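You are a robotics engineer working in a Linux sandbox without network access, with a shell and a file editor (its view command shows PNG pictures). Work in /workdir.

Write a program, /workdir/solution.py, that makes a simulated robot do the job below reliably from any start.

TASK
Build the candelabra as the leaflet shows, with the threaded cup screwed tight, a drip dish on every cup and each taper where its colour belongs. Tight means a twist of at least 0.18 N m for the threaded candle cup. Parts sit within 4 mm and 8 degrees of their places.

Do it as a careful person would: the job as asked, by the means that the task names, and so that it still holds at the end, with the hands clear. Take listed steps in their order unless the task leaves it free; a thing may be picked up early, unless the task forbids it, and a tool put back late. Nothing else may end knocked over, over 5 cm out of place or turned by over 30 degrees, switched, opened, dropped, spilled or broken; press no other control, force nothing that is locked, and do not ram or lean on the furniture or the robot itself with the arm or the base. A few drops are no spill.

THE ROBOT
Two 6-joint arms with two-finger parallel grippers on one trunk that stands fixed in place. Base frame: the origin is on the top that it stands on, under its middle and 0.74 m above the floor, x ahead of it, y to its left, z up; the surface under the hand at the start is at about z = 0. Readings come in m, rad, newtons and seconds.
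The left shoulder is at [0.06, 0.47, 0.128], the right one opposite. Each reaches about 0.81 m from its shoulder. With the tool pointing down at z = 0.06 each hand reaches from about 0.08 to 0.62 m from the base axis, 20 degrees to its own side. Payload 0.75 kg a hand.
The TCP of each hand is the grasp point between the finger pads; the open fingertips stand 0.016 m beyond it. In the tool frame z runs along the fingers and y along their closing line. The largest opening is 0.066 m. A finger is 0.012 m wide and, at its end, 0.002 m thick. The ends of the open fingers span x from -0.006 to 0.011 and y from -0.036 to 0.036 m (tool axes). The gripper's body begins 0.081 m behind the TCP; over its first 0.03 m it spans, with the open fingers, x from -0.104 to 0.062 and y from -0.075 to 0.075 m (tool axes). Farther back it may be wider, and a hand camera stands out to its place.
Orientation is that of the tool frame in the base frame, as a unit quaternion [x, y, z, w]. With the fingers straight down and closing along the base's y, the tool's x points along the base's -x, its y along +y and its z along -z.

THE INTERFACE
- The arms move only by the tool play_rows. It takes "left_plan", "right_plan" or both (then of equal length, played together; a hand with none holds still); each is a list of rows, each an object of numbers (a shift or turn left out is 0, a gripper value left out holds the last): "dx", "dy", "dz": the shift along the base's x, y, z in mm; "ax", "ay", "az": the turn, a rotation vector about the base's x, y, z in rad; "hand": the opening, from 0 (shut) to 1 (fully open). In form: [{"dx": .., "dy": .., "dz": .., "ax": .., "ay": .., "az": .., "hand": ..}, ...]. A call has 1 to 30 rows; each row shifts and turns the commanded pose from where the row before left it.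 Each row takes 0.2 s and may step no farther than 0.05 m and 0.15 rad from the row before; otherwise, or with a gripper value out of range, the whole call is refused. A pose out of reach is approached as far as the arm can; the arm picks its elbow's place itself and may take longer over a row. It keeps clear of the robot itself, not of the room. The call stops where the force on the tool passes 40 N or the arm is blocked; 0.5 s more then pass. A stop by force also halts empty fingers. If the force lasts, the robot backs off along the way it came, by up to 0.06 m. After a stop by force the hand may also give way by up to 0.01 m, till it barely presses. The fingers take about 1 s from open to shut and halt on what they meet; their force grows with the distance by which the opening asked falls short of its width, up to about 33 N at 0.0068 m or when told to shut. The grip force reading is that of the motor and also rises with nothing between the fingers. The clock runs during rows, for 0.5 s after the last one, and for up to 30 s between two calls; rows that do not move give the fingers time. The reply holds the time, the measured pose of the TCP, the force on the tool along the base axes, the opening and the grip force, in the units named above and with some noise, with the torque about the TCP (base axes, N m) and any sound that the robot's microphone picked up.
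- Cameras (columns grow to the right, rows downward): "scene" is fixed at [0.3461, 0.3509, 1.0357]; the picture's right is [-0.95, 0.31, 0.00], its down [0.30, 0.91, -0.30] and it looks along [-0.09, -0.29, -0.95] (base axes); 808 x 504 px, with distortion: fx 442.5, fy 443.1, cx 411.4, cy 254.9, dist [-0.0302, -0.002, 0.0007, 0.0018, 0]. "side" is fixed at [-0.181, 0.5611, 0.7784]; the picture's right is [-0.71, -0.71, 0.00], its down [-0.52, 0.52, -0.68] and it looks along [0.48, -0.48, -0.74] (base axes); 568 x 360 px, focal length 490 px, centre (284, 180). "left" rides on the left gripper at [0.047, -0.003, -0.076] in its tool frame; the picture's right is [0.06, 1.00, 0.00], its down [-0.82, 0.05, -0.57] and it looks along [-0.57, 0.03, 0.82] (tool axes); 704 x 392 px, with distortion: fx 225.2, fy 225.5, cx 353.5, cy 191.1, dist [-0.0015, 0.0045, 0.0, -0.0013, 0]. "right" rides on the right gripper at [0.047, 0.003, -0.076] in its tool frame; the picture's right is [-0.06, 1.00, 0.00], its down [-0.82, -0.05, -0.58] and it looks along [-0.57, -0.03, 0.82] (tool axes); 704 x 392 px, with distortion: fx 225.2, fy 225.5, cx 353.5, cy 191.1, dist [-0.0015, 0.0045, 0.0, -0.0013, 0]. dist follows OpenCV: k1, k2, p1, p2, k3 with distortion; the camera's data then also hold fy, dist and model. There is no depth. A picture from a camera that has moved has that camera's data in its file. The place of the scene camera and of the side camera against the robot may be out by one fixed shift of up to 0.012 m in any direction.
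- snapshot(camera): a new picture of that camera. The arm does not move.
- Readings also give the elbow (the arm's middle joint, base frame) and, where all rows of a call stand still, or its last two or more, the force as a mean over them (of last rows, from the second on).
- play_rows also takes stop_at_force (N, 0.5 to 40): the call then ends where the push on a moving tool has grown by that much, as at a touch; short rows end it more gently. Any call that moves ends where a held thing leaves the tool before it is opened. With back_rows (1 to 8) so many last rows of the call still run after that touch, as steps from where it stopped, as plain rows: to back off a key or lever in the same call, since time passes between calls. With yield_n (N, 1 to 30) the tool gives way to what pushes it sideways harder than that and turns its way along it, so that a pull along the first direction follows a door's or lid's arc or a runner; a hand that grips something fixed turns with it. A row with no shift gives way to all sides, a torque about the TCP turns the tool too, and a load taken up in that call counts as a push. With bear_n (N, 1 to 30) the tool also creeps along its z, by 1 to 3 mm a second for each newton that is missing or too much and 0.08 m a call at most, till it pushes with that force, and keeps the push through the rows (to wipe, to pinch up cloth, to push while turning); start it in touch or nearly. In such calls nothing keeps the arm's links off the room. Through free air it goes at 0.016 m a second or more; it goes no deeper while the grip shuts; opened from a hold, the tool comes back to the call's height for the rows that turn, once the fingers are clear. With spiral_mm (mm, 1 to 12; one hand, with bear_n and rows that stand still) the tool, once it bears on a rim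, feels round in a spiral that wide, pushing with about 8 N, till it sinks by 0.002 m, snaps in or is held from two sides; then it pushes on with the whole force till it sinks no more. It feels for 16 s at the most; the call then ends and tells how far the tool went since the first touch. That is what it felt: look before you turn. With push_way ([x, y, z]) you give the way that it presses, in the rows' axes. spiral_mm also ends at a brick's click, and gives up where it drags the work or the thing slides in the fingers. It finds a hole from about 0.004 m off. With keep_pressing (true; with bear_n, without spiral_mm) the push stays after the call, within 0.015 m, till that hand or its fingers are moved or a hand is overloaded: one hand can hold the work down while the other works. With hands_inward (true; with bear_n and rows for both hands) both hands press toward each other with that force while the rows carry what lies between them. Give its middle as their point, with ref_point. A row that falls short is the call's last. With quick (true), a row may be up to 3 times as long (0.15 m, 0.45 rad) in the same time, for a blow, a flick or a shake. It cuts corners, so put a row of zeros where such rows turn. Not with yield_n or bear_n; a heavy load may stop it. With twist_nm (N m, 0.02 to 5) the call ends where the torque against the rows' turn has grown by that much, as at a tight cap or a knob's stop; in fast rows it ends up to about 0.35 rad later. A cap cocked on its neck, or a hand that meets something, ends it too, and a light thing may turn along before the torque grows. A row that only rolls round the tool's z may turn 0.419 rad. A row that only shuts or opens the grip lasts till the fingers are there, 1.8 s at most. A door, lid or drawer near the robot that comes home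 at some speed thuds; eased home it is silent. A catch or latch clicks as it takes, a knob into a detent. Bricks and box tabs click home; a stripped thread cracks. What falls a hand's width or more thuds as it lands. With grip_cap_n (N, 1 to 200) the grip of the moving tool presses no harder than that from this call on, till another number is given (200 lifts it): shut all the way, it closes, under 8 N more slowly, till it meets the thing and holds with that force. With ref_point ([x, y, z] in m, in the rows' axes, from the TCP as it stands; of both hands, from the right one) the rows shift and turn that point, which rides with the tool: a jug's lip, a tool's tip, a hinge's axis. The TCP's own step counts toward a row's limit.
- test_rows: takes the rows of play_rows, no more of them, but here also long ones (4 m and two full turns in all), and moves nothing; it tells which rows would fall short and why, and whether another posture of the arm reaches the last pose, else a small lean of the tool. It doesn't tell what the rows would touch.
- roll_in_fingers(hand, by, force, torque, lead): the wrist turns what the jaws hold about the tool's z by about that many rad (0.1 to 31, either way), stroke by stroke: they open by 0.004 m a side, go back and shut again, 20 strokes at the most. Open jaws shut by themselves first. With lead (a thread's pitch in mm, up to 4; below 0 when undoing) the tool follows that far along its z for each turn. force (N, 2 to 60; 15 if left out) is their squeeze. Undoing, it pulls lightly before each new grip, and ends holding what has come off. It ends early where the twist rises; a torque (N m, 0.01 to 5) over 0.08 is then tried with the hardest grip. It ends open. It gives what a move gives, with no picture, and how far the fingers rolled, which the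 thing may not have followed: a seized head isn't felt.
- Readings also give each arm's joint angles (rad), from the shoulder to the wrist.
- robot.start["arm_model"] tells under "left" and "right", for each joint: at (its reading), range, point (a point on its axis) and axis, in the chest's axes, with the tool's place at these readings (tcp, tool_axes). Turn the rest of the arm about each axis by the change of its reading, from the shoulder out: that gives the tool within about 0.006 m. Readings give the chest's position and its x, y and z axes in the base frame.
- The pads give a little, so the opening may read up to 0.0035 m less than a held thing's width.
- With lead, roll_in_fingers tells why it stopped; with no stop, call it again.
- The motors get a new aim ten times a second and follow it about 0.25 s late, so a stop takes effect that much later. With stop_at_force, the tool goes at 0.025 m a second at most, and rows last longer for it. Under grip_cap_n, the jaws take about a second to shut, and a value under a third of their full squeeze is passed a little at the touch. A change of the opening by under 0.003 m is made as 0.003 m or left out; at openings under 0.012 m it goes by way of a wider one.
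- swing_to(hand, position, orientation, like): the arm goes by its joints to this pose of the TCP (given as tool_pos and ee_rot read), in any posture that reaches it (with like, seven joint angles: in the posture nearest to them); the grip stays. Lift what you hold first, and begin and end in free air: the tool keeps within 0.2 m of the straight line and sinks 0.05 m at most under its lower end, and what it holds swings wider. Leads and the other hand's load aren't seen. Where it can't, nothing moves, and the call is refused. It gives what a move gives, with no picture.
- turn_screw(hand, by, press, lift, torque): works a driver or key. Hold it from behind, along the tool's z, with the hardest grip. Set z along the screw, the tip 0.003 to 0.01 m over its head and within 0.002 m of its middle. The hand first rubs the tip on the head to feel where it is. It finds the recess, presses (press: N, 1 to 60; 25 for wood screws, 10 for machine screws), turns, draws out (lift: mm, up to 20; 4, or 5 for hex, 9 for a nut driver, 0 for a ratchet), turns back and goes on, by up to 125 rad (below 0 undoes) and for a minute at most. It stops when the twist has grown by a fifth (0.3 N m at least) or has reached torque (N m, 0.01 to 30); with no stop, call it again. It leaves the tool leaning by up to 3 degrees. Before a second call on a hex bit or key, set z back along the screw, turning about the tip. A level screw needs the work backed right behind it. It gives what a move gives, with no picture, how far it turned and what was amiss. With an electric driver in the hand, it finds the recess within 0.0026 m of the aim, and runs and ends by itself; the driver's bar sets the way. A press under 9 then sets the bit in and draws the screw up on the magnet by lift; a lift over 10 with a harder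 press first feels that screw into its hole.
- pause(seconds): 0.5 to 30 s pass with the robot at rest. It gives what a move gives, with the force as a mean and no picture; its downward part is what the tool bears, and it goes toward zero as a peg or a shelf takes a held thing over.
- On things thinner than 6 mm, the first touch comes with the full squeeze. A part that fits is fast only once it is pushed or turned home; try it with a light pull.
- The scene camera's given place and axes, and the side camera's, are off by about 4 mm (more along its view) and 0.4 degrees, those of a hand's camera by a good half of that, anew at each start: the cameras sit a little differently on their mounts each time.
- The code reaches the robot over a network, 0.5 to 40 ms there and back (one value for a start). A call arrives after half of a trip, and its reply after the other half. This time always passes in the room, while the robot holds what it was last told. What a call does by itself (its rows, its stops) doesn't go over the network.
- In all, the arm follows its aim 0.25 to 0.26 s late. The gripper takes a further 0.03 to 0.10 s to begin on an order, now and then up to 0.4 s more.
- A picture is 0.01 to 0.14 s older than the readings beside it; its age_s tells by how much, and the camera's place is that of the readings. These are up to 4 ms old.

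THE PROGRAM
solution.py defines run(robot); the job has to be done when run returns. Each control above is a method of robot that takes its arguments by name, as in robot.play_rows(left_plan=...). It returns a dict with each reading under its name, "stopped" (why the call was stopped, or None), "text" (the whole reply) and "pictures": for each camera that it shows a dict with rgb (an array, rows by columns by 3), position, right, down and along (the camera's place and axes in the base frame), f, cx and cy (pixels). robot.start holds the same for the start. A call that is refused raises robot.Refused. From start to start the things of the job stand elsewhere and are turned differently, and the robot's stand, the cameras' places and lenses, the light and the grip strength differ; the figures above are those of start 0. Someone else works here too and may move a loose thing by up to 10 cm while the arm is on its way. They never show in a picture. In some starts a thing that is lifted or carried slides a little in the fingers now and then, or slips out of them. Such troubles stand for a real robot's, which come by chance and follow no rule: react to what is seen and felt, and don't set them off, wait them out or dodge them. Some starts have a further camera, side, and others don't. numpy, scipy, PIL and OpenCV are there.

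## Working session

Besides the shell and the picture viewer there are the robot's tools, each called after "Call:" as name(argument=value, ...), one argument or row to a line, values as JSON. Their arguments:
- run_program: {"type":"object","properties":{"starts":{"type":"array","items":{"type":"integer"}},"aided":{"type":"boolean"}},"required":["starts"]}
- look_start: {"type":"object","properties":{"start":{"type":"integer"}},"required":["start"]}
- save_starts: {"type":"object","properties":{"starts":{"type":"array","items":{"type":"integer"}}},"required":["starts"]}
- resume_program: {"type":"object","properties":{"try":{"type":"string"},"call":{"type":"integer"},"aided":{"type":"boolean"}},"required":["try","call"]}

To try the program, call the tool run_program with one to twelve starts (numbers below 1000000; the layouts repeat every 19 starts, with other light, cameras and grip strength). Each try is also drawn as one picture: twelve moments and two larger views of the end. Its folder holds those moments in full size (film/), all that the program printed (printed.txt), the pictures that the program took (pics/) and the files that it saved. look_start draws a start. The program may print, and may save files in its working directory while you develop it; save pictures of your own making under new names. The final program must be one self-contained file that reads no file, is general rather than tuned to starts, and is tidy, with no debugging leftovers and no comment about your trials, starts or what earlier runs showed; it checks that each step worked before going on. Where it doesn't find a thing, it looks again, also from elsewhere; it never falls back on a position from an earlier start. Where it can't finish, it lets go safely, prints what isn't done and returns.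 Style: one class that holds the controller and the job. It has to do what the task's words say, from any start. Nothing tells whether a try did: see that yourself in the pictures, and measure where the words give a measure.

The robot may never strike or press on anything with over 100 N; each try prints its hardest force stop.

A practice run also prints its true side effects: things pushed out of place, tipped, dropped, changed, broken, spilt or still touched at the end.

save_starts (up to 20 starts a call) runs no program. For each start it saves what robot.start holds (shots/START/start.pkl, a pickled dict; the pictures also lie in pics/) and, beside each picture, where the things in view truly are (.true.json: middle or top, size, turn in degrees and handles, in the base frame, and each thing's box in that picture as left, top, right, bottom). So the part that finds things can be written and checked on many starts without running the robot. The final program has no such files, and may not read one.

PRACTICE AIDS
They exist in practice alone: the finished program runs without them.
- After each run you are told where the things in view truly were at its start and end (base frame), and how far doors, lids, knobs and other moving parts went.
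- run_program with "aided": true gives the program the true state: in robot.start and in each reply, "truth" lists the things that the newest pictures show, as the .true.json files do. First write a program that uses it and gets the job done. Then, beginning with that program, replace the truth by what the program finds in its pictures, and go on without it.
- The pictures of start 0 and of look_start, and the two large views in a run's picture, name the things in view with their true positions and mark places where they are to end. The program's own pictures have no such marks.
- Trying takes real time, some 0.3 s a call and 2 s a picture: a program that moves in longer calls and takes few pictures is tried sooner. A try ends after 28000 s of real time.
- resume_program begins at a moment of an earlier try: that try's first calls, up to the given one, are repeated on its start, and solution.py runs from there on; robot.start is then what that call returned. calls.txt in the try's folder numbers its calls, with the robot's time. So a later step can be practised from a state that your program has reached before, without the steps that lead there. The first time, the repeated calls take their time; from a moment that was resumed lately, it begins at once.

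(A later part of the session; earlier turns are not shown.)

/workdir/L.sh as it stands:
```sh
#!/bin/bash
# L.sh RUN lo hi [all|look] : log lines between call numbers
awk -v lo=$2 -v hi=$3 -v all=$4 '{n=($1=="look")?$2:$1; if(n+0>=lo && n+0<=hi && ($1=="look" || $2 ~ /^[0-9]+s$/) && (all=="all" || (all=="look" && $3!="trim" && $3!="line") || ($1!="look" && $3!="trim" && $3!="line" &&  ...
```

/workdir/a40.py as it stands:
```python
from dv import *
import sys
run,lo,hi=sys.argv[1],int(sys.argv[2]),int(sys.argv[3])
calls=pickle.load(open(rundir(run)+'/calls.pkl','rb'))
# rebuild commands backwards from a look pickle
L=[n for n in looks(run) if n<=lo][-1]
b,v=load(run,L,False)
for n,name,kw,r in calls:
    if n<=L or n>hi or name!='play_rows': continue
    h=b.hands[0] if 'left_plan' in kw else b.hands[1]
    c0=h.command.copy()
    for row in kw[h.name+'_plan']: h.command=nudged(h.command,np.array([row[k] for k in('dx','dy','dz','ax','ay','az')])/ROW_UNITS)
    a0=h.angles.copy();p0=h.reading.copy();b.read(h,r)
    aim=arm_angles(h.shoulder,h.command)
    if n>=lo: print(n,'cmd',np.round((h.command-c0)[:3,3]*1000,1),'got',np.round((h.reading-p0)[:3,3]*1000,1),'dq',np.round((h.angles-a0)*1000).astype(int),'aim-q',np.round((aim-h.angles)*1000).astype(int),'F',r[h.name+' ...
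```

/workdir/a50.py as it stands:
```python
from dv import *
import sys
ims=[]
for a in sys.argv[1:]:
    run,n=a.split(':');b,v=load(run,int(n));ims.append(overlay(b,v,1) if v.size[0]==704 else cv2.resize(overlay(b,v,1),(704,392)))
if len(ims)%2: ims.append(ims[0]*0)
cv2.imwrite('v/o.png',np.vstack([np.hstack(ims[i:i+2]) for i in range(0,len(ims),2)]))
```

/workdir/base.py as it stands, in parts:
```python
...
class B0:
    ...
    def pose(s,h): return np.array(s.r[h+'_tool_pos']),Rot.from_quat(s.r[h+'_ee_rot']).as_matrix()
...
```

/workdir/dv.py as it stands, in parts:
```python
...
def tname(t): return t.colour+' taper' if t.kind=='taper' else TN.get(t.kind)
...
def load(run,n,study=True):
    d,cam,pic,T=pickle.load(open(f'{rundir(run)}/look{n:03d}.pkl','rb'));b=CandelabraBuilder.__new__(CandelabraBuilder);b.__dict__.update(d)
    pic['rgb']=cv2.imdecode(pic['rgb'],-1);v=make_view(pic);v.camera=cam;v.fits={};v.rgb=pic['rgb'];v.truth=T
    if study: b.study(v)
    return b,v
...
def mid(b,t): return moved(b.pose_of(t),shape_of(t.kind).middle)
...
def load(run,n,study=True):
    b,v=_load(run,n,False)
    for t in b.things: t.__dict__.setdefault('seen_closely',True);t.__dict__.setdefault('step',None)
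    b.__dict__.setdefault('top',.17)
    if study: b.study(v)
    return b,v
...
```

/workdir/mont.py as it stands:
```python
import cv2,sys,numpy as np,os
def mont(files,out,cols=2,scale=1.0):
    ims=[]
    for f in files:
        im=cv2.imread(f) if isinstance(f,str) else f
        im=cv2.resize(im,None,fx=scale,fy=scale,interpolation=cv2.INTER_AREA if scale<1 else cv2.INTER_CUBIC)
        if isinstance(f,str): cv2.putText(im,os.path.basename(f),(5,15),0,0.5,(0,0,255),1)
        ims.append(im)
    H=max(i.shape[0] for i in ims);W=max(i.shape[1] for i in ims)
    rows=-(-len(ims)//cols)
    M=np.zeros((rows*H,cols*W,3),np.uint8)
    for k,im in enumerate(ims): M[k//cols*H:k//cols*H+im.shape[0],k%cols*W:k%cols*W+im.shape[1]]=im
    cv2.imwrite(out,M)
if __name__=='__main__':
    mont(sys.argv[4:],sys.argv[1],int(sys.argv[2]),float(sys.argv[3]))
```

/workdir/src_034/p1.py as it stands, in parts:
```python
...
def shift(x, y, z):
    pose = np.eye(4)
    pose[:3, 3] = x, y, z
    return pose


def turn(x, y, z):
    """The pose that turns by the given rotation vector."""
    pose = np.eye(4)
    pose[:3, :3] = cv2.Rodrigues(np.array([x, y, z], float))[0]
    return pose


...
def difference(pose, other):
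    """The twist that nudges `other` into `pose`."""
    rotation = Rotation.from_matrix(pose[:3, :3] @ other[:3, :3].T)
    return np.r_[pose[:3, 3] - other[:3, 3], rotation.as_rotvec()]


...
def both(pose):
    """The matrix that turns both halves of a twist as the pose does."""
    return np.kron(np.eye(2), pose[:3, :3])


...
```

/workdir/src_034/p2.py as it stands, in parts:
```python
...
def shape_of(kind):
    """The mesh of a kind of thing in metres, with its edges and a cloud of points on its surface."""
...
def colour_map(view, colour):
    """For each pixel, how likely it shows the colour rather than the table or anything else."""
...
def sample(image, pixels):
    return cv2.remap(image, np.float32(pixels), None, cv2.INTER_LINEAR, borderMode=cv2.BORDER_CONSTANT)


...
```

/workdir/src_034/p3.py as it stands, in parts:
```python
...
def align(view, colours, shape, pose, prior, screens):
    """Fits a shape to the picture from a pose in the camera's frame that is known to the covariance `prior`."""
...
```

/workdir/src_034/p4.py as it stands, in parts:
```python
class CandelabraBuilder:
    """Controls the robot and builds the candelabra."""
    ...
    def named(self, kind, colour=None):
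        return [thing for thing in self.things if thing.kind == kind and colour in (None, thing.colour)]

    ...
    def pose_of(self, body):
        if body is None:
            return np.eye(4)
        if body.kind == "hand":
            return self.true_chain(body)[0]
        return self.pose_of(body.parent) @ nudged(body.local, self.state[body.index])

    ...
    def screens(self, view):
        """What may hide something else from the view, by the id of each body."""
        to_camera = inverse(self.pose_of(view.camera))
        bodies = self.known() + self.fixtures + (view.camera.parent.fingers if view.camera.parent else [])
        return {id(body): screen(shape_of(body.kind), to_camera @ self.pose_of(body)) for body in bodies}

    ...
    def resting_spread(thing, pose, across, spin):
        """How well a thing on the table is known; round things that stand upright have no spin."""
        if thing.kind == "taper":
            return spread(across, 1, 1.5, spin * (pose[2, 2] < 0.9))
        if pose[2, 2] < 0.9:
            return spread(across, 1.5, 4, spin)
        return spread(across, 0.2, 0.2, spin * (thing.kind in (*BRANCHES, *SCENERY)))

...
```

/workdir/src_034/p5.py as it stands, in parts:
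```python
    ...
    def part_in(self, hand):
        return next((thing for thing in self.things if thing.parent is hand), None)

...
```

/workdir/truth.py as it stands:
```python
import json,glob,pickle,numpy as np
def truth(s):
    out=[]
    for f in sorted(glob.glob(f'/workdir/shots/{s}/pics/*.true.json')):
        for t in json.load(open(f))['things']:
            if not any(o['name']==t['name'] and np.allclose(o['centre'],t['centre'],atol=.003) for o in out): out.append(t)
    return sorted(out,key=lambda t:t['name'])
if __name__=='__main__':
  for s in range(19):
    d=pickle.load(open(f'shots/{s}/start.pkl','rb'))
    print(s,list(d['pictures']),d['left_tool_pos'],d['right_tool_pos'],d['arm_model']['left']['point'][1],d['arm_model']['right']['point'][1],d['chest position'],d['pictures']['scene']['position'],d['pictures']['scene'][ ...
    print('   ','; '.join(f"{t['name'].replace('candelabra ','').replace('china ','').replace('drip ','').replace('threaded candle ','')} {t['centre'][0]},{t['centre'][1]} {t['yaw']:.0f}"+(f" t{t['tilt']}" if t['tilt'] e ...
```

View /workdir/v/o.png

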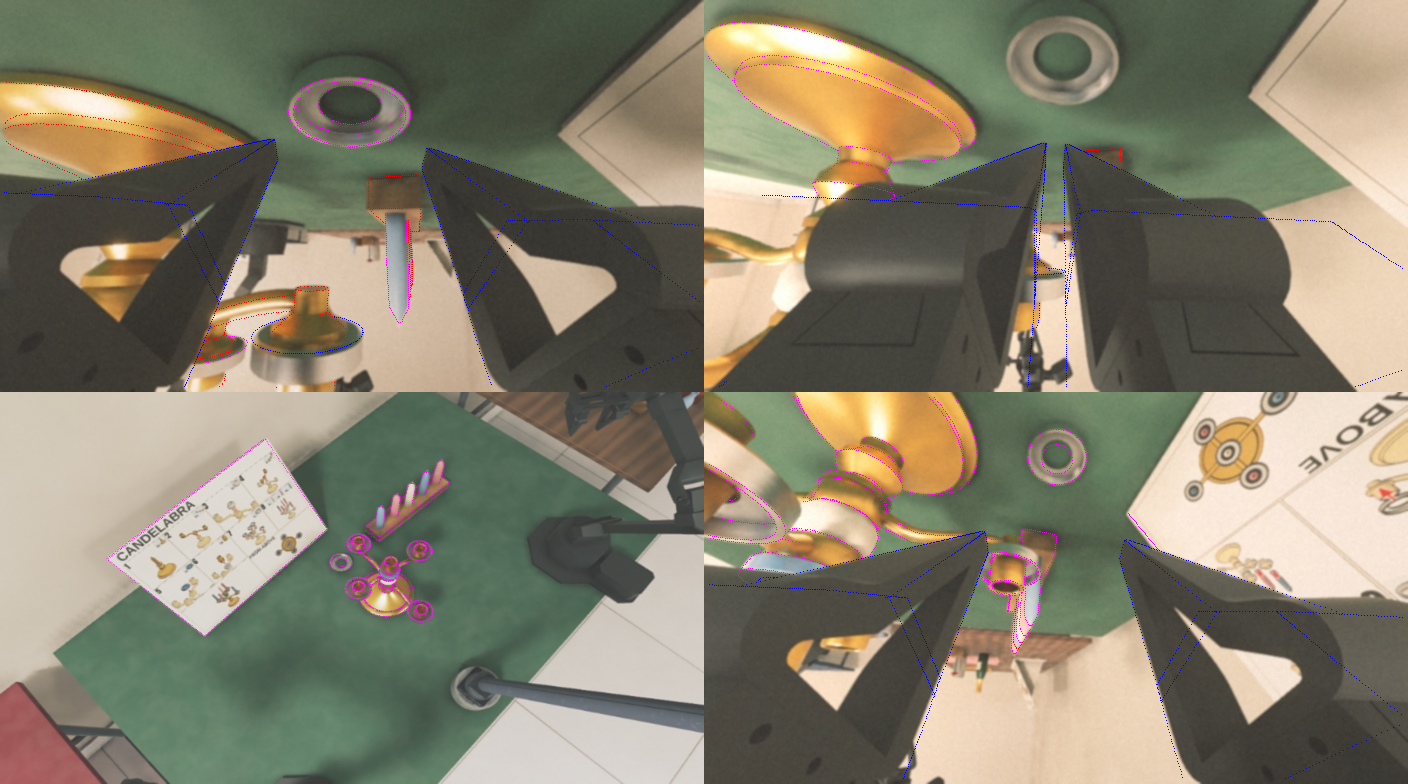

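```bash
cd /workdir && grep -n '"dish"' src/p2.py | head; cat > a87.py <<'E'
from dv import *
import random
out=[]
for run in sorted(glob.glob('runs/034_start*')):
    L=[l.split() for l in open(run+'/log.txt')]
    ns=[int(w[1]) for w in L if w[0]=='look' and w[2] in('left:','right:') and any(x.startswith('dis+') for x in w)]
    random.seed(1)
    for n in random.sample(ns,14):
        b,v=load(run,n)
        for t in b.named('dish'):
            f=v.fits.get(id(t))
            if t.local is None or t.parent is not None or f is None or not f.good or f.size<40: continue
            shape=shape_of('dish');eye,flip=b.pose_of(v.camera),shift(*shape.middle)@turn(np.pi,0,0)@shift(*-shape.middle)
            sp=b.resting_spread(t,b.pose_of(t),3,4);others=[x for k,x in b.screens(v).items() if k!=id(t)]
            r=align(v,colour_map(v,t.colour),shape,f.pose@flip,both(eye).T@np.diag(sp**2)@both(eye),others)
            d=np.linalg.norm(f.pose[:3,3]);el=np.degrees(np.arcsin(abs(f.pose[:3,2]@f.pose[:3,3])/d))
            if r: out.append((d*1000,el,f.size,f.support,r.support,f.agreement,r.agreement))
o=np.array(out);o=o[np.argsort(o[:,0])]
for lo,hi in((0,130),(130,180),(180,230),(230,300),(300,900)):
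    s=o[(o[:,0]>lo)&(o[:,0]<=hi)]
    if len(s): print(lo,hi,len(s),'support diff pct',np.percentile(s[:,3]-s[:,4],[0,10,50,90]),'agree diff',np.percentile(s[:,5]-s[:,6],[0,10,50,90]))
E
python a87.py; ./L.sh 034_start15 520 752 | awk '/lowered|looked|TROUBLE|leg|grip/' | head -50
```

```text
60:        "dish": [lathe([(14.45, 3.6), (14.45, 0), (27.1, 0), (27.1, 11), (25.05, 11), (25.05, 3.6), (14.45, 3.6)])],
103:    mirrors = (corners[..., 2].min(axis=1) == 0) & (normals[:, 2] > -0.5) & (kind == "dish")  # these faces look like the table
527 916s leg taper right 1 6.16 39.90
535 936s grip taper 17.80
550 957s lowered 0 [0.4 1.0 -21.9 | -0.0 0.1 0.8]
551 957s looked 0 [0.6 1.3 -22.1 | 0.5 -0.0 1.0]
561 968s lowered 1 [-0.6 -0.9 -24.8 | -0.7 0.2 1.4]
562 968s looked 1 [-0.5 -0.8 -24.9 | -0.8 0.2 1.5]
569 976s lowered 2 [-0.5 -0.6 -24.9 | -0.8 0.3 1.5]
570 976s looked 2 [-0.5 -0.6 -25.0 | -0.7 0.3 1.5]
586 995s lowered 3 [-0.9 -1.1 -23.9 | 0.2 -0.0 1.5]
587 995s looked 3 [-0.2 0.7 -23.4 | 2.5 -0.6 1.5]
614 1028s lowered 4 [0.2 -0.0 -23.2 | -1.9 0.8 0.1]
615 1028s looked 4 [0.2 0.2 -23.4 | -1.9 0.8 0.2]
631 1047s lowered 5 [-0.4 -0.9 -23.2 | -2.6 1.0 0.7]
632 1047s looked 5 [-0.3 -0.1 -23.0 | -1.3 1.0 0.7]
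641 1058s lowered 6 [-1.6 -2.5 -24.4 | -1.3 1.3 0.6]
642 1058s looked 6 [-1.3 -1.7 -24.0 | -0.3 1.0 0.6]
650 1067s lowered 7 [0.1 -1.3 -24.0 | -0.2 0.8 0.5]
651 1067s looked 7 [0.4 -1.4 -24.0 | -0.2 0.6 0.5]
657 1074s lowered 8 [-0.8 0.3 -23.7 | -0.0 0.5 0.5]
658 1074s looked 8 [-0.7 0.4 -23.6 | 0.4 0.6 0.6]
666 1082s lowered 9 [-1.3 -2.9 -23.9 | -0.5 0.9 0.9]
667 1082s looked 9 [-0.9 -2.6 -24.0 | 0.0 0.6 0.9]
676 1093s lowered 10 [-0.2 -0.5 -23.2 | -0.1 0.6 0.7]
677 1093s looked 10 [-0.4 -1.8 -24.0 | -1.3 0.8 0.7]
689 1108s lowered 11 [-1.7 -1.3 -24.0 | -1.6 1.1 0.8]
690 1108s looked 11 [-1.7 -1.0 -24.2 | -1.1 1.2 0.9]
698 1117s lowered 12 [0.2 -2.4 -23.9 | -1.6 1.1 1.0]
699 1117s looked 12 [0.5 -2.9 -24.3 | -2.4 1.1 0.9]
712 1133s lowered 13 [-0.1 -0.0 -22.3 | -2.5 0.9 1.2]
713 1133s looked 13 [-0.1 0.7 -22.1 | -1.7 1.0 1.2]
714 1135s TROUBLE the taper doesn't go into its place
729 1154s lowered 0 [-0.2 0.6 -21.4 | -0.7 -0.3 0.2]
730 1154s looked 0 [-0.3 0.9 -21.1 | -0.5 -0.3 0.2]
747 1173s lowered 1 [-0.6 -1.1 -2.3 | -0.8 -0.4 0.7]
748 1173s looked 1 [-0.8 0.2 -1.9 | 0.9 -0.2 0.7]
752 1177s leg taper right 2 1.61 14.90Traceback (most recent call last):
  File "/workdir/a87.py", line 6, in <module>
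    ns=[int(w[1]) for w in L if w[0]=='look' and w[2] in('left:','right:') and any(x.startswith('dis+') for x in w)]
                                ~^^^
IndexError: list index out of range
```

```bash
cd /workdir && sed -i "s/if w\[0\]=='look'/if w and w[0]=='look'/" a87.py; python a87.py; ./L.sh 034_start15 535 572 all | head -70; cat a76.py
```

```text
0 130 8 support diff pct [-0.16 -0.14 -0.04  0.01] agree diff [0.11 0.14 0.2  0.23]
130 180 8 support diff pct [-0.15 -0.09 -0.03  0.17] agree diff [0.09 0.17 0.21 0.32]
180 230 11 support diff pct [-0.15 -0.13 -0.08  0.07] agree diff [0.12 0.13 0.24 0.3 ]
230 300 31 support diff pct [-0.18 -0.14 -0.02  0.09] agree diff [-0.09  0.01  0.19  0.31]
300 900 85 support diff pct [-0.3  -0.12 -0.04  0.11] agree diff [-0.26 -0.08  0.06  0.26]
535 936s grip taper 17.80
 look 537 right: lea!29 tap+100 tap+98 tap+93 tap+76 rac+99
 look 541 right: lea+68 lon+93 sho+87 cup+87 tap+91 dis+88 dis+92 dis+90
 look 543 right: lea+62 lon+86 sho+91 cup+86 tap+79 dis+100 dis+94 dis+92
543 948s line [0.4 1.2 -8.5 | 0.5 0.0 0.4]
544 950s trim [-0.0 -0.1 -5.8 | 0.1 -0.1 0.4]
545 952s trim [-0.3 0.7 1.4 | 0.4 -0.0 0.4]
546 953s trim [0.0 0.3 -2.5 | 0.2 0.0 0.4]
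547 955s trim [0.1 -0.1 -0.9 | 0.1 0.1 0.4]
 look 548 right: lea+66 lon+93 sho+90 cup+91 tap+83 dis+81 dis+93 dis+90
548 955s line [0.2 0.2 -0.9 | 0.4 -0.0 0.7]
549 956s down [0.4 0.3 -22.9 | 0.0 0.0 0.0]
550 957s down [0.4 1.0 -21.9 | 0.0 0.0 0.0]
550 957s lowered 0 [0.4 1.0 -21.9 | -0.0 0.1 0.8]
 look 551 right: lea+66 lon+89 sho+88 cup+88 tap+82 dis+81 dis+91 dis+90
551 957s looked 0 [0.6 1.3 -22.1 | 0.5 -0.0 1.0]
 look 553 right: lea+65 lon+93 sho+89 cup+84 tap+79 dis+82 dis+93 dis+92
553 959s line [2.0 3.3 -2.1 | 1.0 -0.3 1.0]
554 960s trim [0.5 0.4 -14.7 | -0.2 0.3 1.0]
555 962s trim [-0.4 0.1 -3.5 | -0.0 0.2 1.2]
556 964s trim [-0.1 0.1 0.8 | 0.1 0.1 1.2]
 look 557 right: lea+64 lon+83 sho+90 cup+88 tap+86 dis+80 dis+89 dis+89
557 964s line [-0.2 0.5 0.8 | 0.3 0.0 1.2]
558 966s trim [-0.3 0.2 -1.6 | 0.2 0.2 1.2]
 look 559 right: lea+61 lon+89 sho+93 cup+91 tap+87 dis+85 dis+92 dis+91
559 966s line [-0.1 0.2 -1.7 | 0.4 0.1 1.1]
560 967s down [-0.7 -0.7 -24.8 | 0.0 0.0 0.0]
561 968s down [-0.6 -0.9 -24.8 | 0.0 0.0 0.0]
561 968s lowered 1 [-0.6 -0.9 -24.8 | -0.7 0.2 1.4]
 look 562 right: lea+59 lon+94 sho+90 cup+84 tap+90 dis+81 dis+93 dis+90
562 968s looked 1 [-0.5 -0.8 -24.9 | -0.8 0.2 1.5]
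 look 564 right: lea+63 lon+97 sho+85 cup+85 tap+77 dis+79 dis+95 dis+88
564 970s line [0.0 1.3 1.8 | -0.1 0.0 1.3]
565 971s trim [0.5 -0.7 -6.6 | -0.5 0.3 1.3]
566 973s trim [0.0 0.6 1.4 | -0.2 0.1 1.3]
567 974s trim [-0.1 0.4 -0.2 | -0.2 0.2 1.3]
 look 568 right: lea+61 lon+88 sho+85 cup+82 tap+81 dis+73 dis+97 dis+90
568 974s line [-0.1 0.3 -0.4 | -0.2 0.2 1.3]
569 976s down [-0.5 -0.6 -24.9 | 0.0 0.0 0.0]
569 976s lowered 2 [-0.5 -0.6 -24.9 | -0.8 0.3 1.5]
 look 570 right: lea+59 lon+94 sho+85 cup+82 tap+92 dis+74 dis+92 dis+86
570 976s looked 2 [-0.5 -0.6 -25.0 | -0.7 0.3 1.5]
 look 572 right: lea+63 lon+97 sho+88 cup+85 tap+87 dis+75 dis+93 dis+90
572 978s line [1.5 1.4 0.9 | 0.2 -0.0 1.3]
from dv import *
# a76.py kind RUN:n ... zoom on the held (or nearest to the hand) part incl. truth
kind=sys.argv[1].replace('_',' ');ims=[]
for a in sys.argv[2:]:
  run,*ns=a.split(':')
  for n in map(int,ns):
    b,v=load(run,n);h=v.camera.parent;H=b.pose_of(h)[:3,3];c=b.part_in(h) or min([t for t in b.named(kind) if t.local is not None],key=lambda t:np.linalg.norm(mid(b,t)-H),default=None)
    p=mid(b,c) if c and np.linalg.norm(mid(b,c)-H)<.12 else moved(b.pose_of(h),[0,0,.07]);f=v.fits.get(id(c))
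    T=sorted([t for t in v.truth if kind.split()[0] in t['name']],key=lambda t:np.linalg.norm(p-t['centre']))
    print(run[4:],n,np.round(p*1000),c and np.round(b.pose_of(c)[:3,2],2),f and 'agr %.2f sup %.2f n%d tab%.2f col%.2f'%(f.agreement,f.support,f.size,f.table,f.colour),T and (np.round(np.array(T[0]['centre'])*1000).tolist(),T[0].get('tilt')),'gap %.1f'%(h.gap*1000))
    ims.append(zoom(b,v,p,max(.05,1.3*shape_of(kind).radius),240));cv2.putText(ims[-1],str(n),(5,15),0,.5,(0,0,255))
while len(ims)%6: ims.append(ims[0]*0)
cv2.imwrite('v/z.png',np.vstack([np.hstack(ims[i:i+6]) for i in range(0,len(ims),6)]))
```

```bash
cd /workdir && cat > a88.py <<'E'
from dv import *
run=sys.argv[1]
for n in map(int,sys.argv[2:]):
    b,v=load(run,n);h=v.camera.parent;p=b.part_in(h);st=p.step
    T=[t for t in v.truth if t['name']==tname(p)];T.sort(key=lambda t:np.linalg.norm(mid(b,p)-t['centre']))
    F=[t for t in v.truth if 'foot' in t['name'] or 'threaded' in t['name']]
    print(n,'est miss',np.round(difference(b.pose_of(st.holder)@st.place,b.pose_of(p))[:3]*1000,1),'true',np.round(np.array(T[0]['centre'])*1000,1),T[0].get('tilt'),[np.round(np.array(f['centre'])*1000,1).tolist() for f in F],h.angles)
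E
python a88.py 034_start15 543 548 551 553 557 559 562 568 570 587 615 632 642 651 658 667 677 690 713 730 748; python a40.py 034_start15 543 570
```

```text
543 est miss [  0.6   1.3 -34. ] true [328.  97. 273.] 5 [[329.0, 101.0, 85.0], [329.0, 101.0, 181.0]] [ 1.11  0.48  0.97  0.1   0.93 -0.21]
548 est miss [  0.4   0.3 -26.4] true [328.  98. 265.] 5 [[329.0, 101.0, 85.0], [329.0, 101.0, 181.0]] [ 1.11  0.48  1.    0.11  0.89 -0.21]
551 est miss [  0.6   1.3 -22.1] true [327.  97. 260.] 5 [[329.0, 101.0, 85.0], [329.0, 101.0, 181.0]] [ 1.11  0.47  1.04  0.11  0.86 -0.22]
553 est miss [  2.    3.  -27.6] true [326.  95. 266.] 5 [[329.0, 101.0, 85.0], [329.0, 101.0, 181.0]] [ 1.11  0.47  1.02  0.11  0.89 -0.22]
557 est miss [ -0.2   0.3 -24.7] true [328.  98. 263.] 6 [[329.0, 101.0, 85.0], [329.0, 101.0, 181.0]] [ 1.11  0.47  1.04  0.11  0.85 -0.22]
559 est miss [  0.    0.  -27.2] true [328.  98. 265.] 6 [[329.0, 101.0, 85.0], [329.0, 101.0, 181.0]] [ 1.11  0.47  1.03  0.11  0.86 -0.22]
562 est miss [ -0.5  -0.8 -24.9] true [328.  98. 263.] 7 [[329.0, 101.0, 85.0], [329.0, 101.0, 181.0]] [ 1.11  0.46  1.07  0.12  0.81 -0.22]
568 est miss [  0.7   0.8 -25.9] true [327.  96. 264.] 8 [[329.0, 101.0, 85.0], [329.0, 101.0, 181.0]] [ 1.11  0.46  1.06  0.11  0.83 -0.22]
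570 est miss [ -0.5  -0.6 -25. ] true [328.  97. 263.] 8 [[329.0, 101.0, 85.0], [329.0, 101.0, 181.0]] [ 1.11  0.46  1.07  0.11  0.82 -0.22]
587 est miss [ -0.2   0.7 -23.4] true [329. 101. 262.] 1 [[329.0, 101.0, 85.0], [329.0, 101.0, 181.0]] [ 1.11  0.46  1.07  0.12  0.81 -0.22]
615 est miss [  0.2   0.2 -23.4] true [328.  97. 262.] 7 [[329.0, 101.0, 85.0], [329.0, 101.0, 181.0]] [ 1.1   0.4   1.2   0.2   0.66 -0.32]
632 est miss [ -0.3  -0.1 -23. ] true [328.  98. 262.] 5 [[329.0, 101.0, 85.0], [329.0, 101.0, 181.0]] [ 1.1   0.4   1.21  0.21  0.65 -0.32]
642 est miss [ -1.3  -1.7 -24. ] true [329. 101. 263.] 5 [[329.0, 101.0, 85.0], [329.0, 101.0, 181.0]] [ 1.1   0.41  1.2   0.2   0.64 -0.32]
651 est miss [  0.4  -1.4 -24. ] true [328. 100. 263.] 5 [[329.0, 101.0, 85.0], [329.0, 101.0, 181.0]] [ 1.1   0.41  1.19  0.2   0.65 -0.32]
658 est miss [ -0.7   0.4 -23.6] true [329.  99. 263.] 4 [[329.0, 101.0, 85.0], [329.0, 101.0, 181.0]] [ 1.1   0.41  1.19  0.2   0.66 -0.32]
667 est miss [ -0.9  -2.6 -24. ] true [329. 102. 263.] 4 [[329.0, 101.0, 85.0], [329.0, 101.0, 181.0]] [ 1.1   0.41  1.21  0.21  0.62 -0.32]
677 est miss [ -0.4  -1.8 -24. ] true [328.  99. 263.] 7 [[329.0, 101.0, 85.0], [329.0, 101.0, 181.0]] [ 1.1   0.41  1.2   0.21  0.64 -0.32]
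690 est miss [ -1.7  -1.  -24.2] true [329.  99. 263.] 6 [[329.0, 101.0, 85.0], [329.0, 101.0, 181.0]] [ 1.1   0.41  1.2   0.21  0.65 -0.32]
713 est miss [ -0.1   0.7 -22.1] true [328.  97. 261.] 6 [[329.0, 101.0, 85.0], [329.0, 101.0, 181.0]] [ 1.1   0.4   1.2   0.2   0.66 -0.32]
730 est miss [ -0.3   0.9 -21.1] true [330.  97. 260.] 5 [[329.0, 101.0, 85.0], [329.0, 101.0, 181.0]] [ 1.    0.55  0.92  0.52  1.04 -0.79]
748 est miss [-0.8  0.2 -1.9] true [330. 101. 242.] 0 [[329.0, 101.0, 85.0], [329.0, 101.0, 181.0]] [ 1.    0.55  0.99  0.54  0.98 -0.82]
544 cmd [ 0.3  0.8 -6. ] got [ 0.4  1.  -2.8] dq [ -2  -1  13   8 -18  -6] aim-q [  0 -47   7  -1 -10  -2] F [5.6, 11.3, 4.1]
545 cmd [-0.  -0.1 -4.1] got [ 0.1 -0.7 -7.2] dq [  0  -3  26  -1 -19  -3] aim-q [  0 -48  -1   1  -6  -1] F [6.3, 12.0, 4.7]
546 cmd [-0.2  0.5  1. ] got [-0.3  0.3  4.2] dq [  1  -1 -11  -1   7   2] aim-q [  0 -45   3   1  -9  -1] F [5.6, 11.2, 3.4]
547 cmd [ 0.   0.2 -1.7] got [-0.2  0.3 -1.8] dq [ 1 -1  8  0 -8 -1] aim-q [  0 -44   2   2  -6  -1] F [4.8, 12.0, 3.6]
549 cmd [ 0.2  0.2 -5. ] got [-0.2 -0.1 -3.6] dq [  0  -4  19   1 -18   0] aim-q [ -1 -42   2   3  -6  -4] F [4.9, 10.8, 5.1]
550 cmd [ 0.2  0.2 -5. ] got [-0.2 -0.9 -1. ] dq [ -1  -8  19   3 -17  -4] aim-q [ -1 -35   2   2  -7  -2] F [3.1, 7.5, 3.6]
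552 cmd [ 0.   0.  10.1] got [-1.1 -1.3  5.4] dq [  0  -1 -20  -2  28   1] aim-q [ -1 -30 -20   0   2   2] F [-2.1, -5.0, -4.8]
554 cmd [ 1.4  2.3 -1.5] got [ 1.2  2.  12.5] dq [  0   0 -31  -2   9   4] aim-q [ -1 -19  -2   3  -5  -2] F [2.8, 6.1, 3.7]
555 cmd [  0.3   0.3 -10.3] got [  0.7   0.5 -11.3] dq [ -1   0  37   3 -34  -5] aim-q [ -1 -22   2   4  -7  -3] F [2.8, 5.9, 4.2]
556 cmd [-0.3  0.1 -2.5] got [-0.3  0.  -4.3] dq [  0   0  13   3 -10  -2] aim-q [ -1 -23  -1   1  -6  -1] F [2.1, 5.0, 3.4]
558 cmd [-0.2  0.3  0.6] got [0.  0.2 2.6] dq [ 1  0 -7 -3  4  2] aim-q [ -1 -22   2   3  -8  -2] F [2.3, 5.3, 4.3]
560 cmd [ 0.  0. -5.] got [ 0.5  0.4 -2.6] dq [ -1  -3  18   5 -22  -2] aim-q [  0 -20   4  -1  -4  -2] F [4.1, 8.3, 9.4]
561 cmd [-0.3 -0.4 -5. ] got [-0.3 -0.3 -0.1] dq [  0  -8  19   4 -21  -2] aim-q [  1 -15   7  -3  -1  -3] F [3.3, 7.0, 9.6]
563 cmd [0.  0.  7.2] got [-1.1 -2.2 -1.1] dq [ 0 -1 -2 -4 18  0] aim-q [  0 -13 -18  -2   6   1] F [-0.5, -4.1, -2.2]
565 cmd [0.  0.9 1.3] got [-0.5  1.7  8.6] dq [  3   1 -26  -7  15   7] aim-q [ -2 -10  -2   4  -3  -5] F [1.8, 3.3, 3.6]
566 cmd [ 0.4 -0.5 -4.6] got [ 0.5 -1.  -8.2] dq [ -2  -1  25   6 -17  -7] aim-q [ -1 -12  -7   1  -2  -2] F [2.4, 3.8, 6.7]
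567 cmd [0.  0.4 1. ] got [0.1 0.2 1.8] dq [ 0  1 -7 -2  6  1] aim-q [ -1 -11  -6   2  -4  -1] F [1.6, 5.0, 3.8]
569 cmd [ 0.3  0.4 -5. ] got [ 0.9  1.  -1.2] dq [ -1  -1   9   4 -18  -1] aim-q [  0 -10   0   0  -2  -3] F [2.9, 4.3, 9.4]
```

```bash
cd /workdir && cat > a89.py <<'E'
from dv import *
# true tilt of the taper in the hand over looks
for run in sys.argv[1:]:
  for d in sorted(glob.glob('runs/%s*'%run)):
    L=[l.split() for l in open(d+'/log.txt')];cur=None;out=[]
    for w in L:
        if len(w)<3: continue
        if w[2]=='leg': 
            cur=[w[0],w[4][0],w[-3],w[-1].split('.')[0],[],0] if w[3]=='taper' else None
            if cur: out.append(cur)
        elif cur and w[2]=='lowered': cur[5]+=1
        elif cur and w[0]=='look' and w[2]!='scene:' and len(cur[4])<5 and not cur[5]:
            dd,cam,pic,T=pickle.load(open(f'{d}/look{int(w[1]):03d}.pkl','rb'));b=CandelabraBuilder.__new__(CandelabraBuilder);b.__dict__.update(dd)
            p=b.part_in(cam.parent) if cam.parent else None
            if p is None or not T: continue
            T=[t for t in T if t['name']==tname(p)];T.sort(key=lambda t:np.linalg.norm(mid(b,p)-t['centre']))
            if T: cur[4].append('%d/%.0f'%(T[0].get('tilt',0),np.degrees(np.arccos(min(1,b.pose_of(p)[2,2])))))
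    for c in out:
        if c[2]=='1': print(d[14:],c[0],c[1],'tilt',c[3],'tries',c[5],' '.join(c[4]))
E
python a89.py 034 | awk '$7>1 || $5>30'; python a50.py 034_start15:533 034_start15:537 034_start15:548 034_start15:551
```

```text
11 449 r tilt 40 tries 2 1/0 2/1 2/1 2/2
11 492 l tilt 39 tries 1 1/1 1/1 3/1 4/0 4/0
11 531 r tilt 39 tries 2 0/0 0/0 2/0 2/1 2/1
11 586 r tilt 40 tries 1 1/0 2/1 1/0 2/0
14 488 r tilt 39 tries 1 1/0 2/1 4/1 4/1 4/1
14 522 r tilt 39 tries 1 0/0 0/1 1/1 2/0
15 527 r tilt 39 tries 16 0/0 2/0 5/1 5/1
15 807 r tilt 26 tries 2 0/0 0/1 1/1 1/1
18 539 l tilt 40 tries 1 1/0 1/1 1/0 1/0
2 496 r tilt 40 tries 1 0/0 2/1 3/0 4/1 4/1
34 545 r tilt 40 tries 1 1/0 1/1 3/1 3/1 3/1
6 483 r tilt 15 tries 2 1/0 0/1 0/0 1/1
6 557 r tilt 40 tries 1 1/0 1/1 2/1 2/0
7 531 r tilt 39 tries 2 0/0 2/1 2/0 2/1 2/1
7 633 r tilt 39 tries 3 0/0 0/0 1/0 3/1 3/1
8 496 r tilt 39 tries 1 0/0 1/0 3/0 3/1 3/1
8 532 r tilt 39 tries 1 1/0 3/1 3/1 4/1 4/1
```

View /workdir/v/o.png

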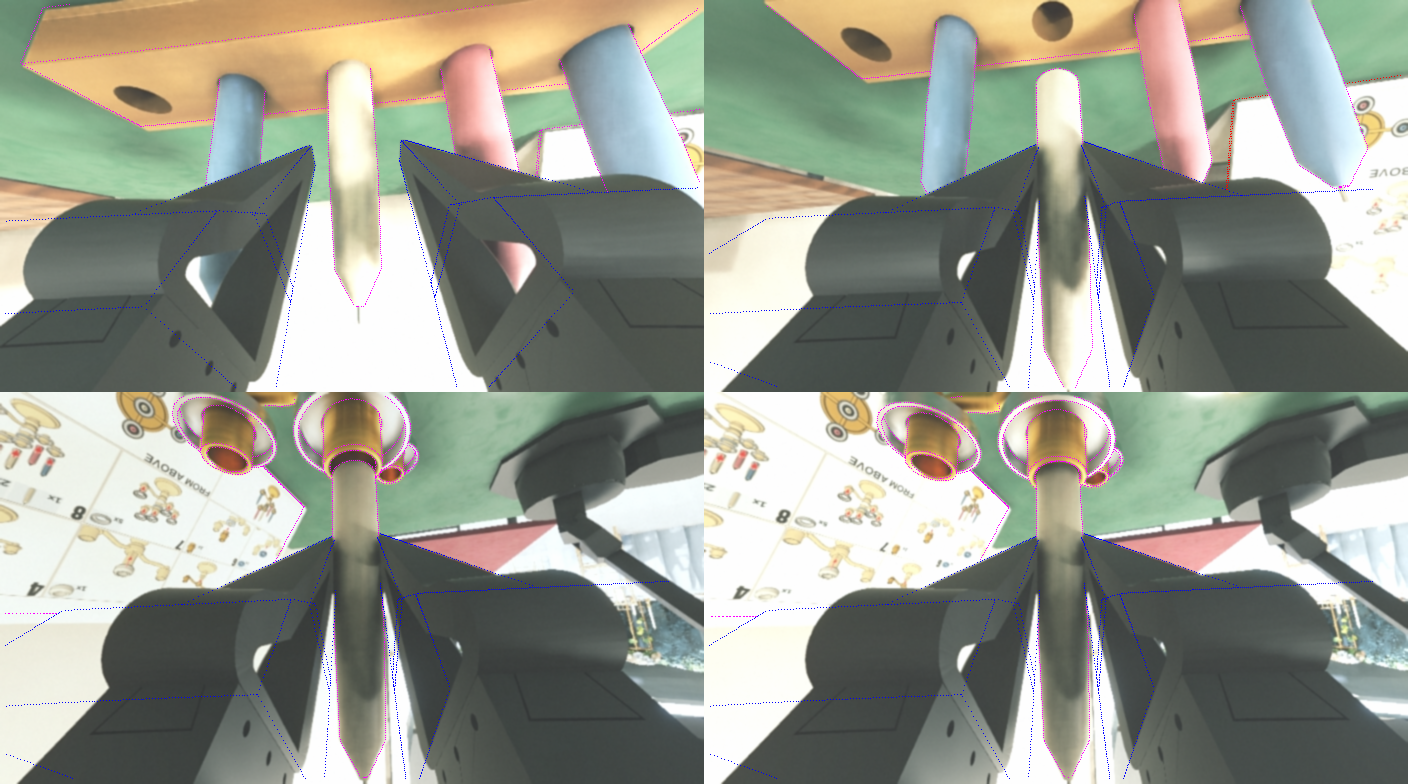

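```bash
cd /workdir && grep -n '"taper"' src/p2.py; cat > a90.py <<'E'
from dv import *
# in-hand estimate of the taper over looks vs its value at the grip
for run in sys.argv[1:]:
  for d in sorted(glob.glob('runs/%s*'%run)):
    L=[l.split() for l in open(d+'/log.txt')];cur=None;out=[]
    for w in L:
        if len(w)<3: continue
        if w[2]=='leg': 
            cur=[w[0],w[4][0],w[-3],w[-1].split('.')[0],[],0,None] if w[3]=='taper' else None
            if cur: out.append(cur)
        elif cur and w[2]=='lowered': cur[5]+=1
        elif cur and w[0]=='look' and w[2]!='scene:' and len(cur[4])<5 and not cur[5]:
            dd,cam,pic,T=pickle.load(open(f'{d}/look{int(w[1]):03d}.pkl','rb'));b=CandelabraBuilder.__new__(CandelabraBuilder);b.__dict__.update(dd)
            p=b.part_in(cam.parent) if cam.parent else None
            if p is None or not T: continue
            T=[t for t in T if t['name']==tname(p)];T.sort(key=lambda t:np.linalg.norm(mid(b,p)-t['centre']))
            e=b.state[p.index];cur[6]=p.colour
            if T: cur[4].append('%d[%.1f %.1f|%.1f]'%(T[0].get('tilt',0),e[0]*1e3,e[2]*1e3,np.degrees(e[4])))
    for c in out:
        if c[2]=='1': print(d[14:],c[0],c[1],c[6],'tilt',c[3],'tries',c[5],' '.join(c[4]))
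E
python a90.py 034 | sort -k6,6n | awk '$6>20 || NR%3==0'
```

```text
61:        "taper": [lathe([(0, 0), (9.9, 0), (9.9, 72), (8.5, 108), (1.8, 120), (0, 120)], 32)],
15 771 l pink tilt 14 tries 1 0[0.0 0.0|0.0] 0[-1.2 -0.1|-0.6] 0[-1.1 -0.2|-0.4] 0[-1.1 -0.2|-0.3] 0[-1.1 -0.2|-0.3]
2 547 l blue tilt 14 tries 1 1[0.0 0.0|0.0] 0[-1.1 0.1|-0.1] 1[-1.1 0.2|-0.0] 1[-1.1 0.2|-0.0] 1[-1.1 0.3|-0.1]
34 679 r blue tilt 14 tries 1 1[0.0 0.0|0.0] 1[-0.6 0.3|-0.3] 0[-0.5 0.4|-0.2] 0[-0.5 0.5|-0.1]
6 627 r blue tilt 14 tries 1 1[0.0 0.0|0.0] 0[-0.9 -0.3|-0.3] 1[-0.8 -0.4|0.1] 2[-0.8 -0.4|0.1]
9 542 r cream tilt 14 tries 1 1[0.0 0.0|0.0] 1[-0.7 0.1|-1.0] 1[-0.7 -0.3|-1.1] 1[-0.6 -0.5|-1.1]
16 484 l blue tilt 15 tries 1 1[0.0 0.0|0.0] 1[-1.0 -0.1|-0.7] 2[-1.0 -0.4|-0.9] 2[-1.0 -0.5|-0.9] 1[-1.0 -0.6|-1.0]
16 590 r cream tilt 15 tries 1 0[0.0 0.0|0.0] 1[-1.0 0.2|-0.7] 1[-0.9 0.1|-0.9] 0[-0.9 0.0|-0.9] 0[-0.9 -0.0|-0.9]
18 486 r pink tilt 15 tries 1 2[0.0 0.0|0.0] 1[-1.1 0.1|-0.7] 1[-1.0 0.0|-0.7] 1[-1.0 0.0|-0.6]
6 483 r blue tilt 15 tries 2 1[0.0 0.0|0.0] 0[-0.9 0.3|-0.5] 0[-1.0 0.4|-0.3] 1[-0.9 0.5|-0.3]
34 579 l blue tilt 19 tries 1 0[0.0 0.0|0.0] 0[-0.5 -0.1|-0.2] 1[-0.5 -0.0|-0.2] 1[-0.6 -0.0|-0.3]
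14 553 r pink tilt 26 tries 1 1[0.0 0.0|0.0] 0[-1.7 0.4|-0.0] 1[-1.7 0.7|-0.2] 1[-1.7 0.7|-0.3]
15 807 r pink tilt 26 tries 2 0[0.0 0.0|0.0] 0[-1.3 0.5|0.3] 1[-1.3 0.6|0.1] 1[-1.3 0.6|0.2]
34 615 l pink tilt 26 tries 1 1[0.0 0.0|0.0] 1[-0.8 -0.0|0.2] 1[-0.7 0.0|0.3] 1[-0.7 0.0|0.3]
34 646 r pink tilt 26 tries 1 0[0.0 0.0|0.0] 0[-1.0 0.3|0.1] 1[-1.1 0.5|0.0] 1[-1.0 0.5|0.1]
7 583 l pink tilt 26 tries 1 1[0.0 0.0|0.0] 2[-2.3 1.1|-1.5] 2[-2.2 1.0|-1.3] 2[-2.2 1.0|-1.2] 2[-2.2 1.0|-1.2]
7 710 r blue tilt 26 tries 1 0[0.0 0.0|0.0] 0[-1.6 0.2|-0.2] 0[-1.7 0.3|-0.1] 0[-1.7 0.3|0.0]
8 575 r blue tilt 26 tries 1 1[0.0 0.0|0.0] 0[-1.7 0.1|-0.4] 0[-1.7 0.1|-0.5] 1[-1.7 0.1|-0.5] 1[-1.7 0.1|-0.5]
9 509 r pink tilt 26 tries 1 1[0.0 0.0|0.0] 1[0.6 -0.9|0.8] 1[-1.3 -0.2|-0.6] 1[-1.4 -0.1|-0.6] 1[-1.4 -0.1|-0.6]
11 618 r pink tilt 27 tries 1 0[0.0 0.0|0.0] 0[-0.1 0.3|-0.1] 0[0.1 0.1|-0.1] 1[0.1 0.2|-0.1] 1[0.1 0.2|-0.2]
8 615 l blue tilt 27 tries 1 1[0.0 0.0|0.0] 1[-1.3 0.2|-0.3] 0[-1.2 0.2|-0.1] 0[-1.2 0.2|-0.1] 0[-1.2 0.2|-0.0]
11 492 l pink tilt 39 tries 1 1[0.0 0.0|0.0] 1[-0.9 -1.1|2.1] 3[1.2 -2.3|4.2] 4[1.3 -2.2|4.1] 4[1.3 -2.1|4.0]
11 531 r blue tilt 39 tries 2 0[0.0 0.0|0.0] 0[-0.7 0.7|-0.9] 2[0.9 -0.9|1.0] 2[1.0 -1.3|1.2] 2[1.1 -1.4|1.3]
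14 488 r cream tilt 39 tries 1 1[0.0 0.0|0.0] 2[-1.4 -0.7|1.0] 4[-1.0 -1.7|2.8] 4[-1.0 -1.9|3.1] 4[-1.0 -2.0|3.1]
14 522 r pink tilt 39 tries 1 0[0.0 0.0|0.0] 0[-0.9 -0.3|0.6] 1[-0.5 -1.2|1.4] 2[-0.5 -1.4|1.5]
15 527 r cream tilt 39 tries 16 0[0.0 0.0|0.0] 2[-1.6 -0.5|0.9] 5[-0.9 -2.3|3.7] 5[-0.8 -2.7|4.2]
7 531 r cream tilt 39 tries 2 0[0.0 0.0|0.0] 2[-1.5 -1.1|1.4] 2[-1.5 -0.8|1.3] 2[-1.5 -0.6|1.2] 2[-1.6 -0.4|1.0]
7 633 r blue tilt 39 tries 3 0[0.0 0.0|0.0] 0[-0.9 0.0|-0.7] 1[-0.7 -1.3|1.0] 3[-0.5 -1.8|1.5] 3[-0.5 -2.0|1.8]
8 496 r pink tilt 39 tries 1 0[0.0 0.0|0.0] 1[-0.8 -0.6|0.7] 3[-0.6 -1.9|1.8] 3[-0.4 -2.5|2.3] 3[-0.4 -2.8|2.4]
8 532 r cream tilt 39 tries 1 1[0.0 0.0|0.0] 3[-1.8 -0.7|1.2] 3[-1.6 -1.4|2.3] 4[-1.7 -1.2|2.1] 4[-1.7 -1.1|2.1]
11 449 r cream tilt 40 tries 2 1[0.0 0.0|0.0] 2[-0.9 0.9|-0.1] 2[-0.6 1.2|-0.0] 2[-0.8 1.5|-0.2]
11 586 r blue tilt 40 tries 1 1[0.0 0.0|0.0] 2[-0.3 -2.2|1.1] 1[-0.2 -2.6|1.1] 2[-0.1 -2.9|1.4]
18 539 l pink tilt 40 tries 1 1[0.0 0.0|0.0] 1[-0.2 -0.6|0.6] 1[-0.1 -1.0|1.0] 1[-0.1 -0.9|0.9]
2 496 r cream tilt 40 tries 1 0[0.0 0.0|0.0] 2[-1.1 -1.2|1.5] 3[-0.9 -1.9|2.7] 4[-0.8 -2.1|2.9] 4[-0.8 -2.3|3.1]
34 545 r cream tilt 40 tries 1 1[0.0 0.0|0.0] 1[-1.1 0.2|-0.3] 3[-0.7 -1.3|1.7] 3[-0.7 -1.6|2.0] 3[-0.7 -1.8|2.1]
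6 557 r pink tilt 40 tries 1 1[0.0 0.0|0.0] 1[-2.0 -0.2|0.8] 2[-2.4 1.4|-1.1] 2[-2.5 1.8|-1.6]
```

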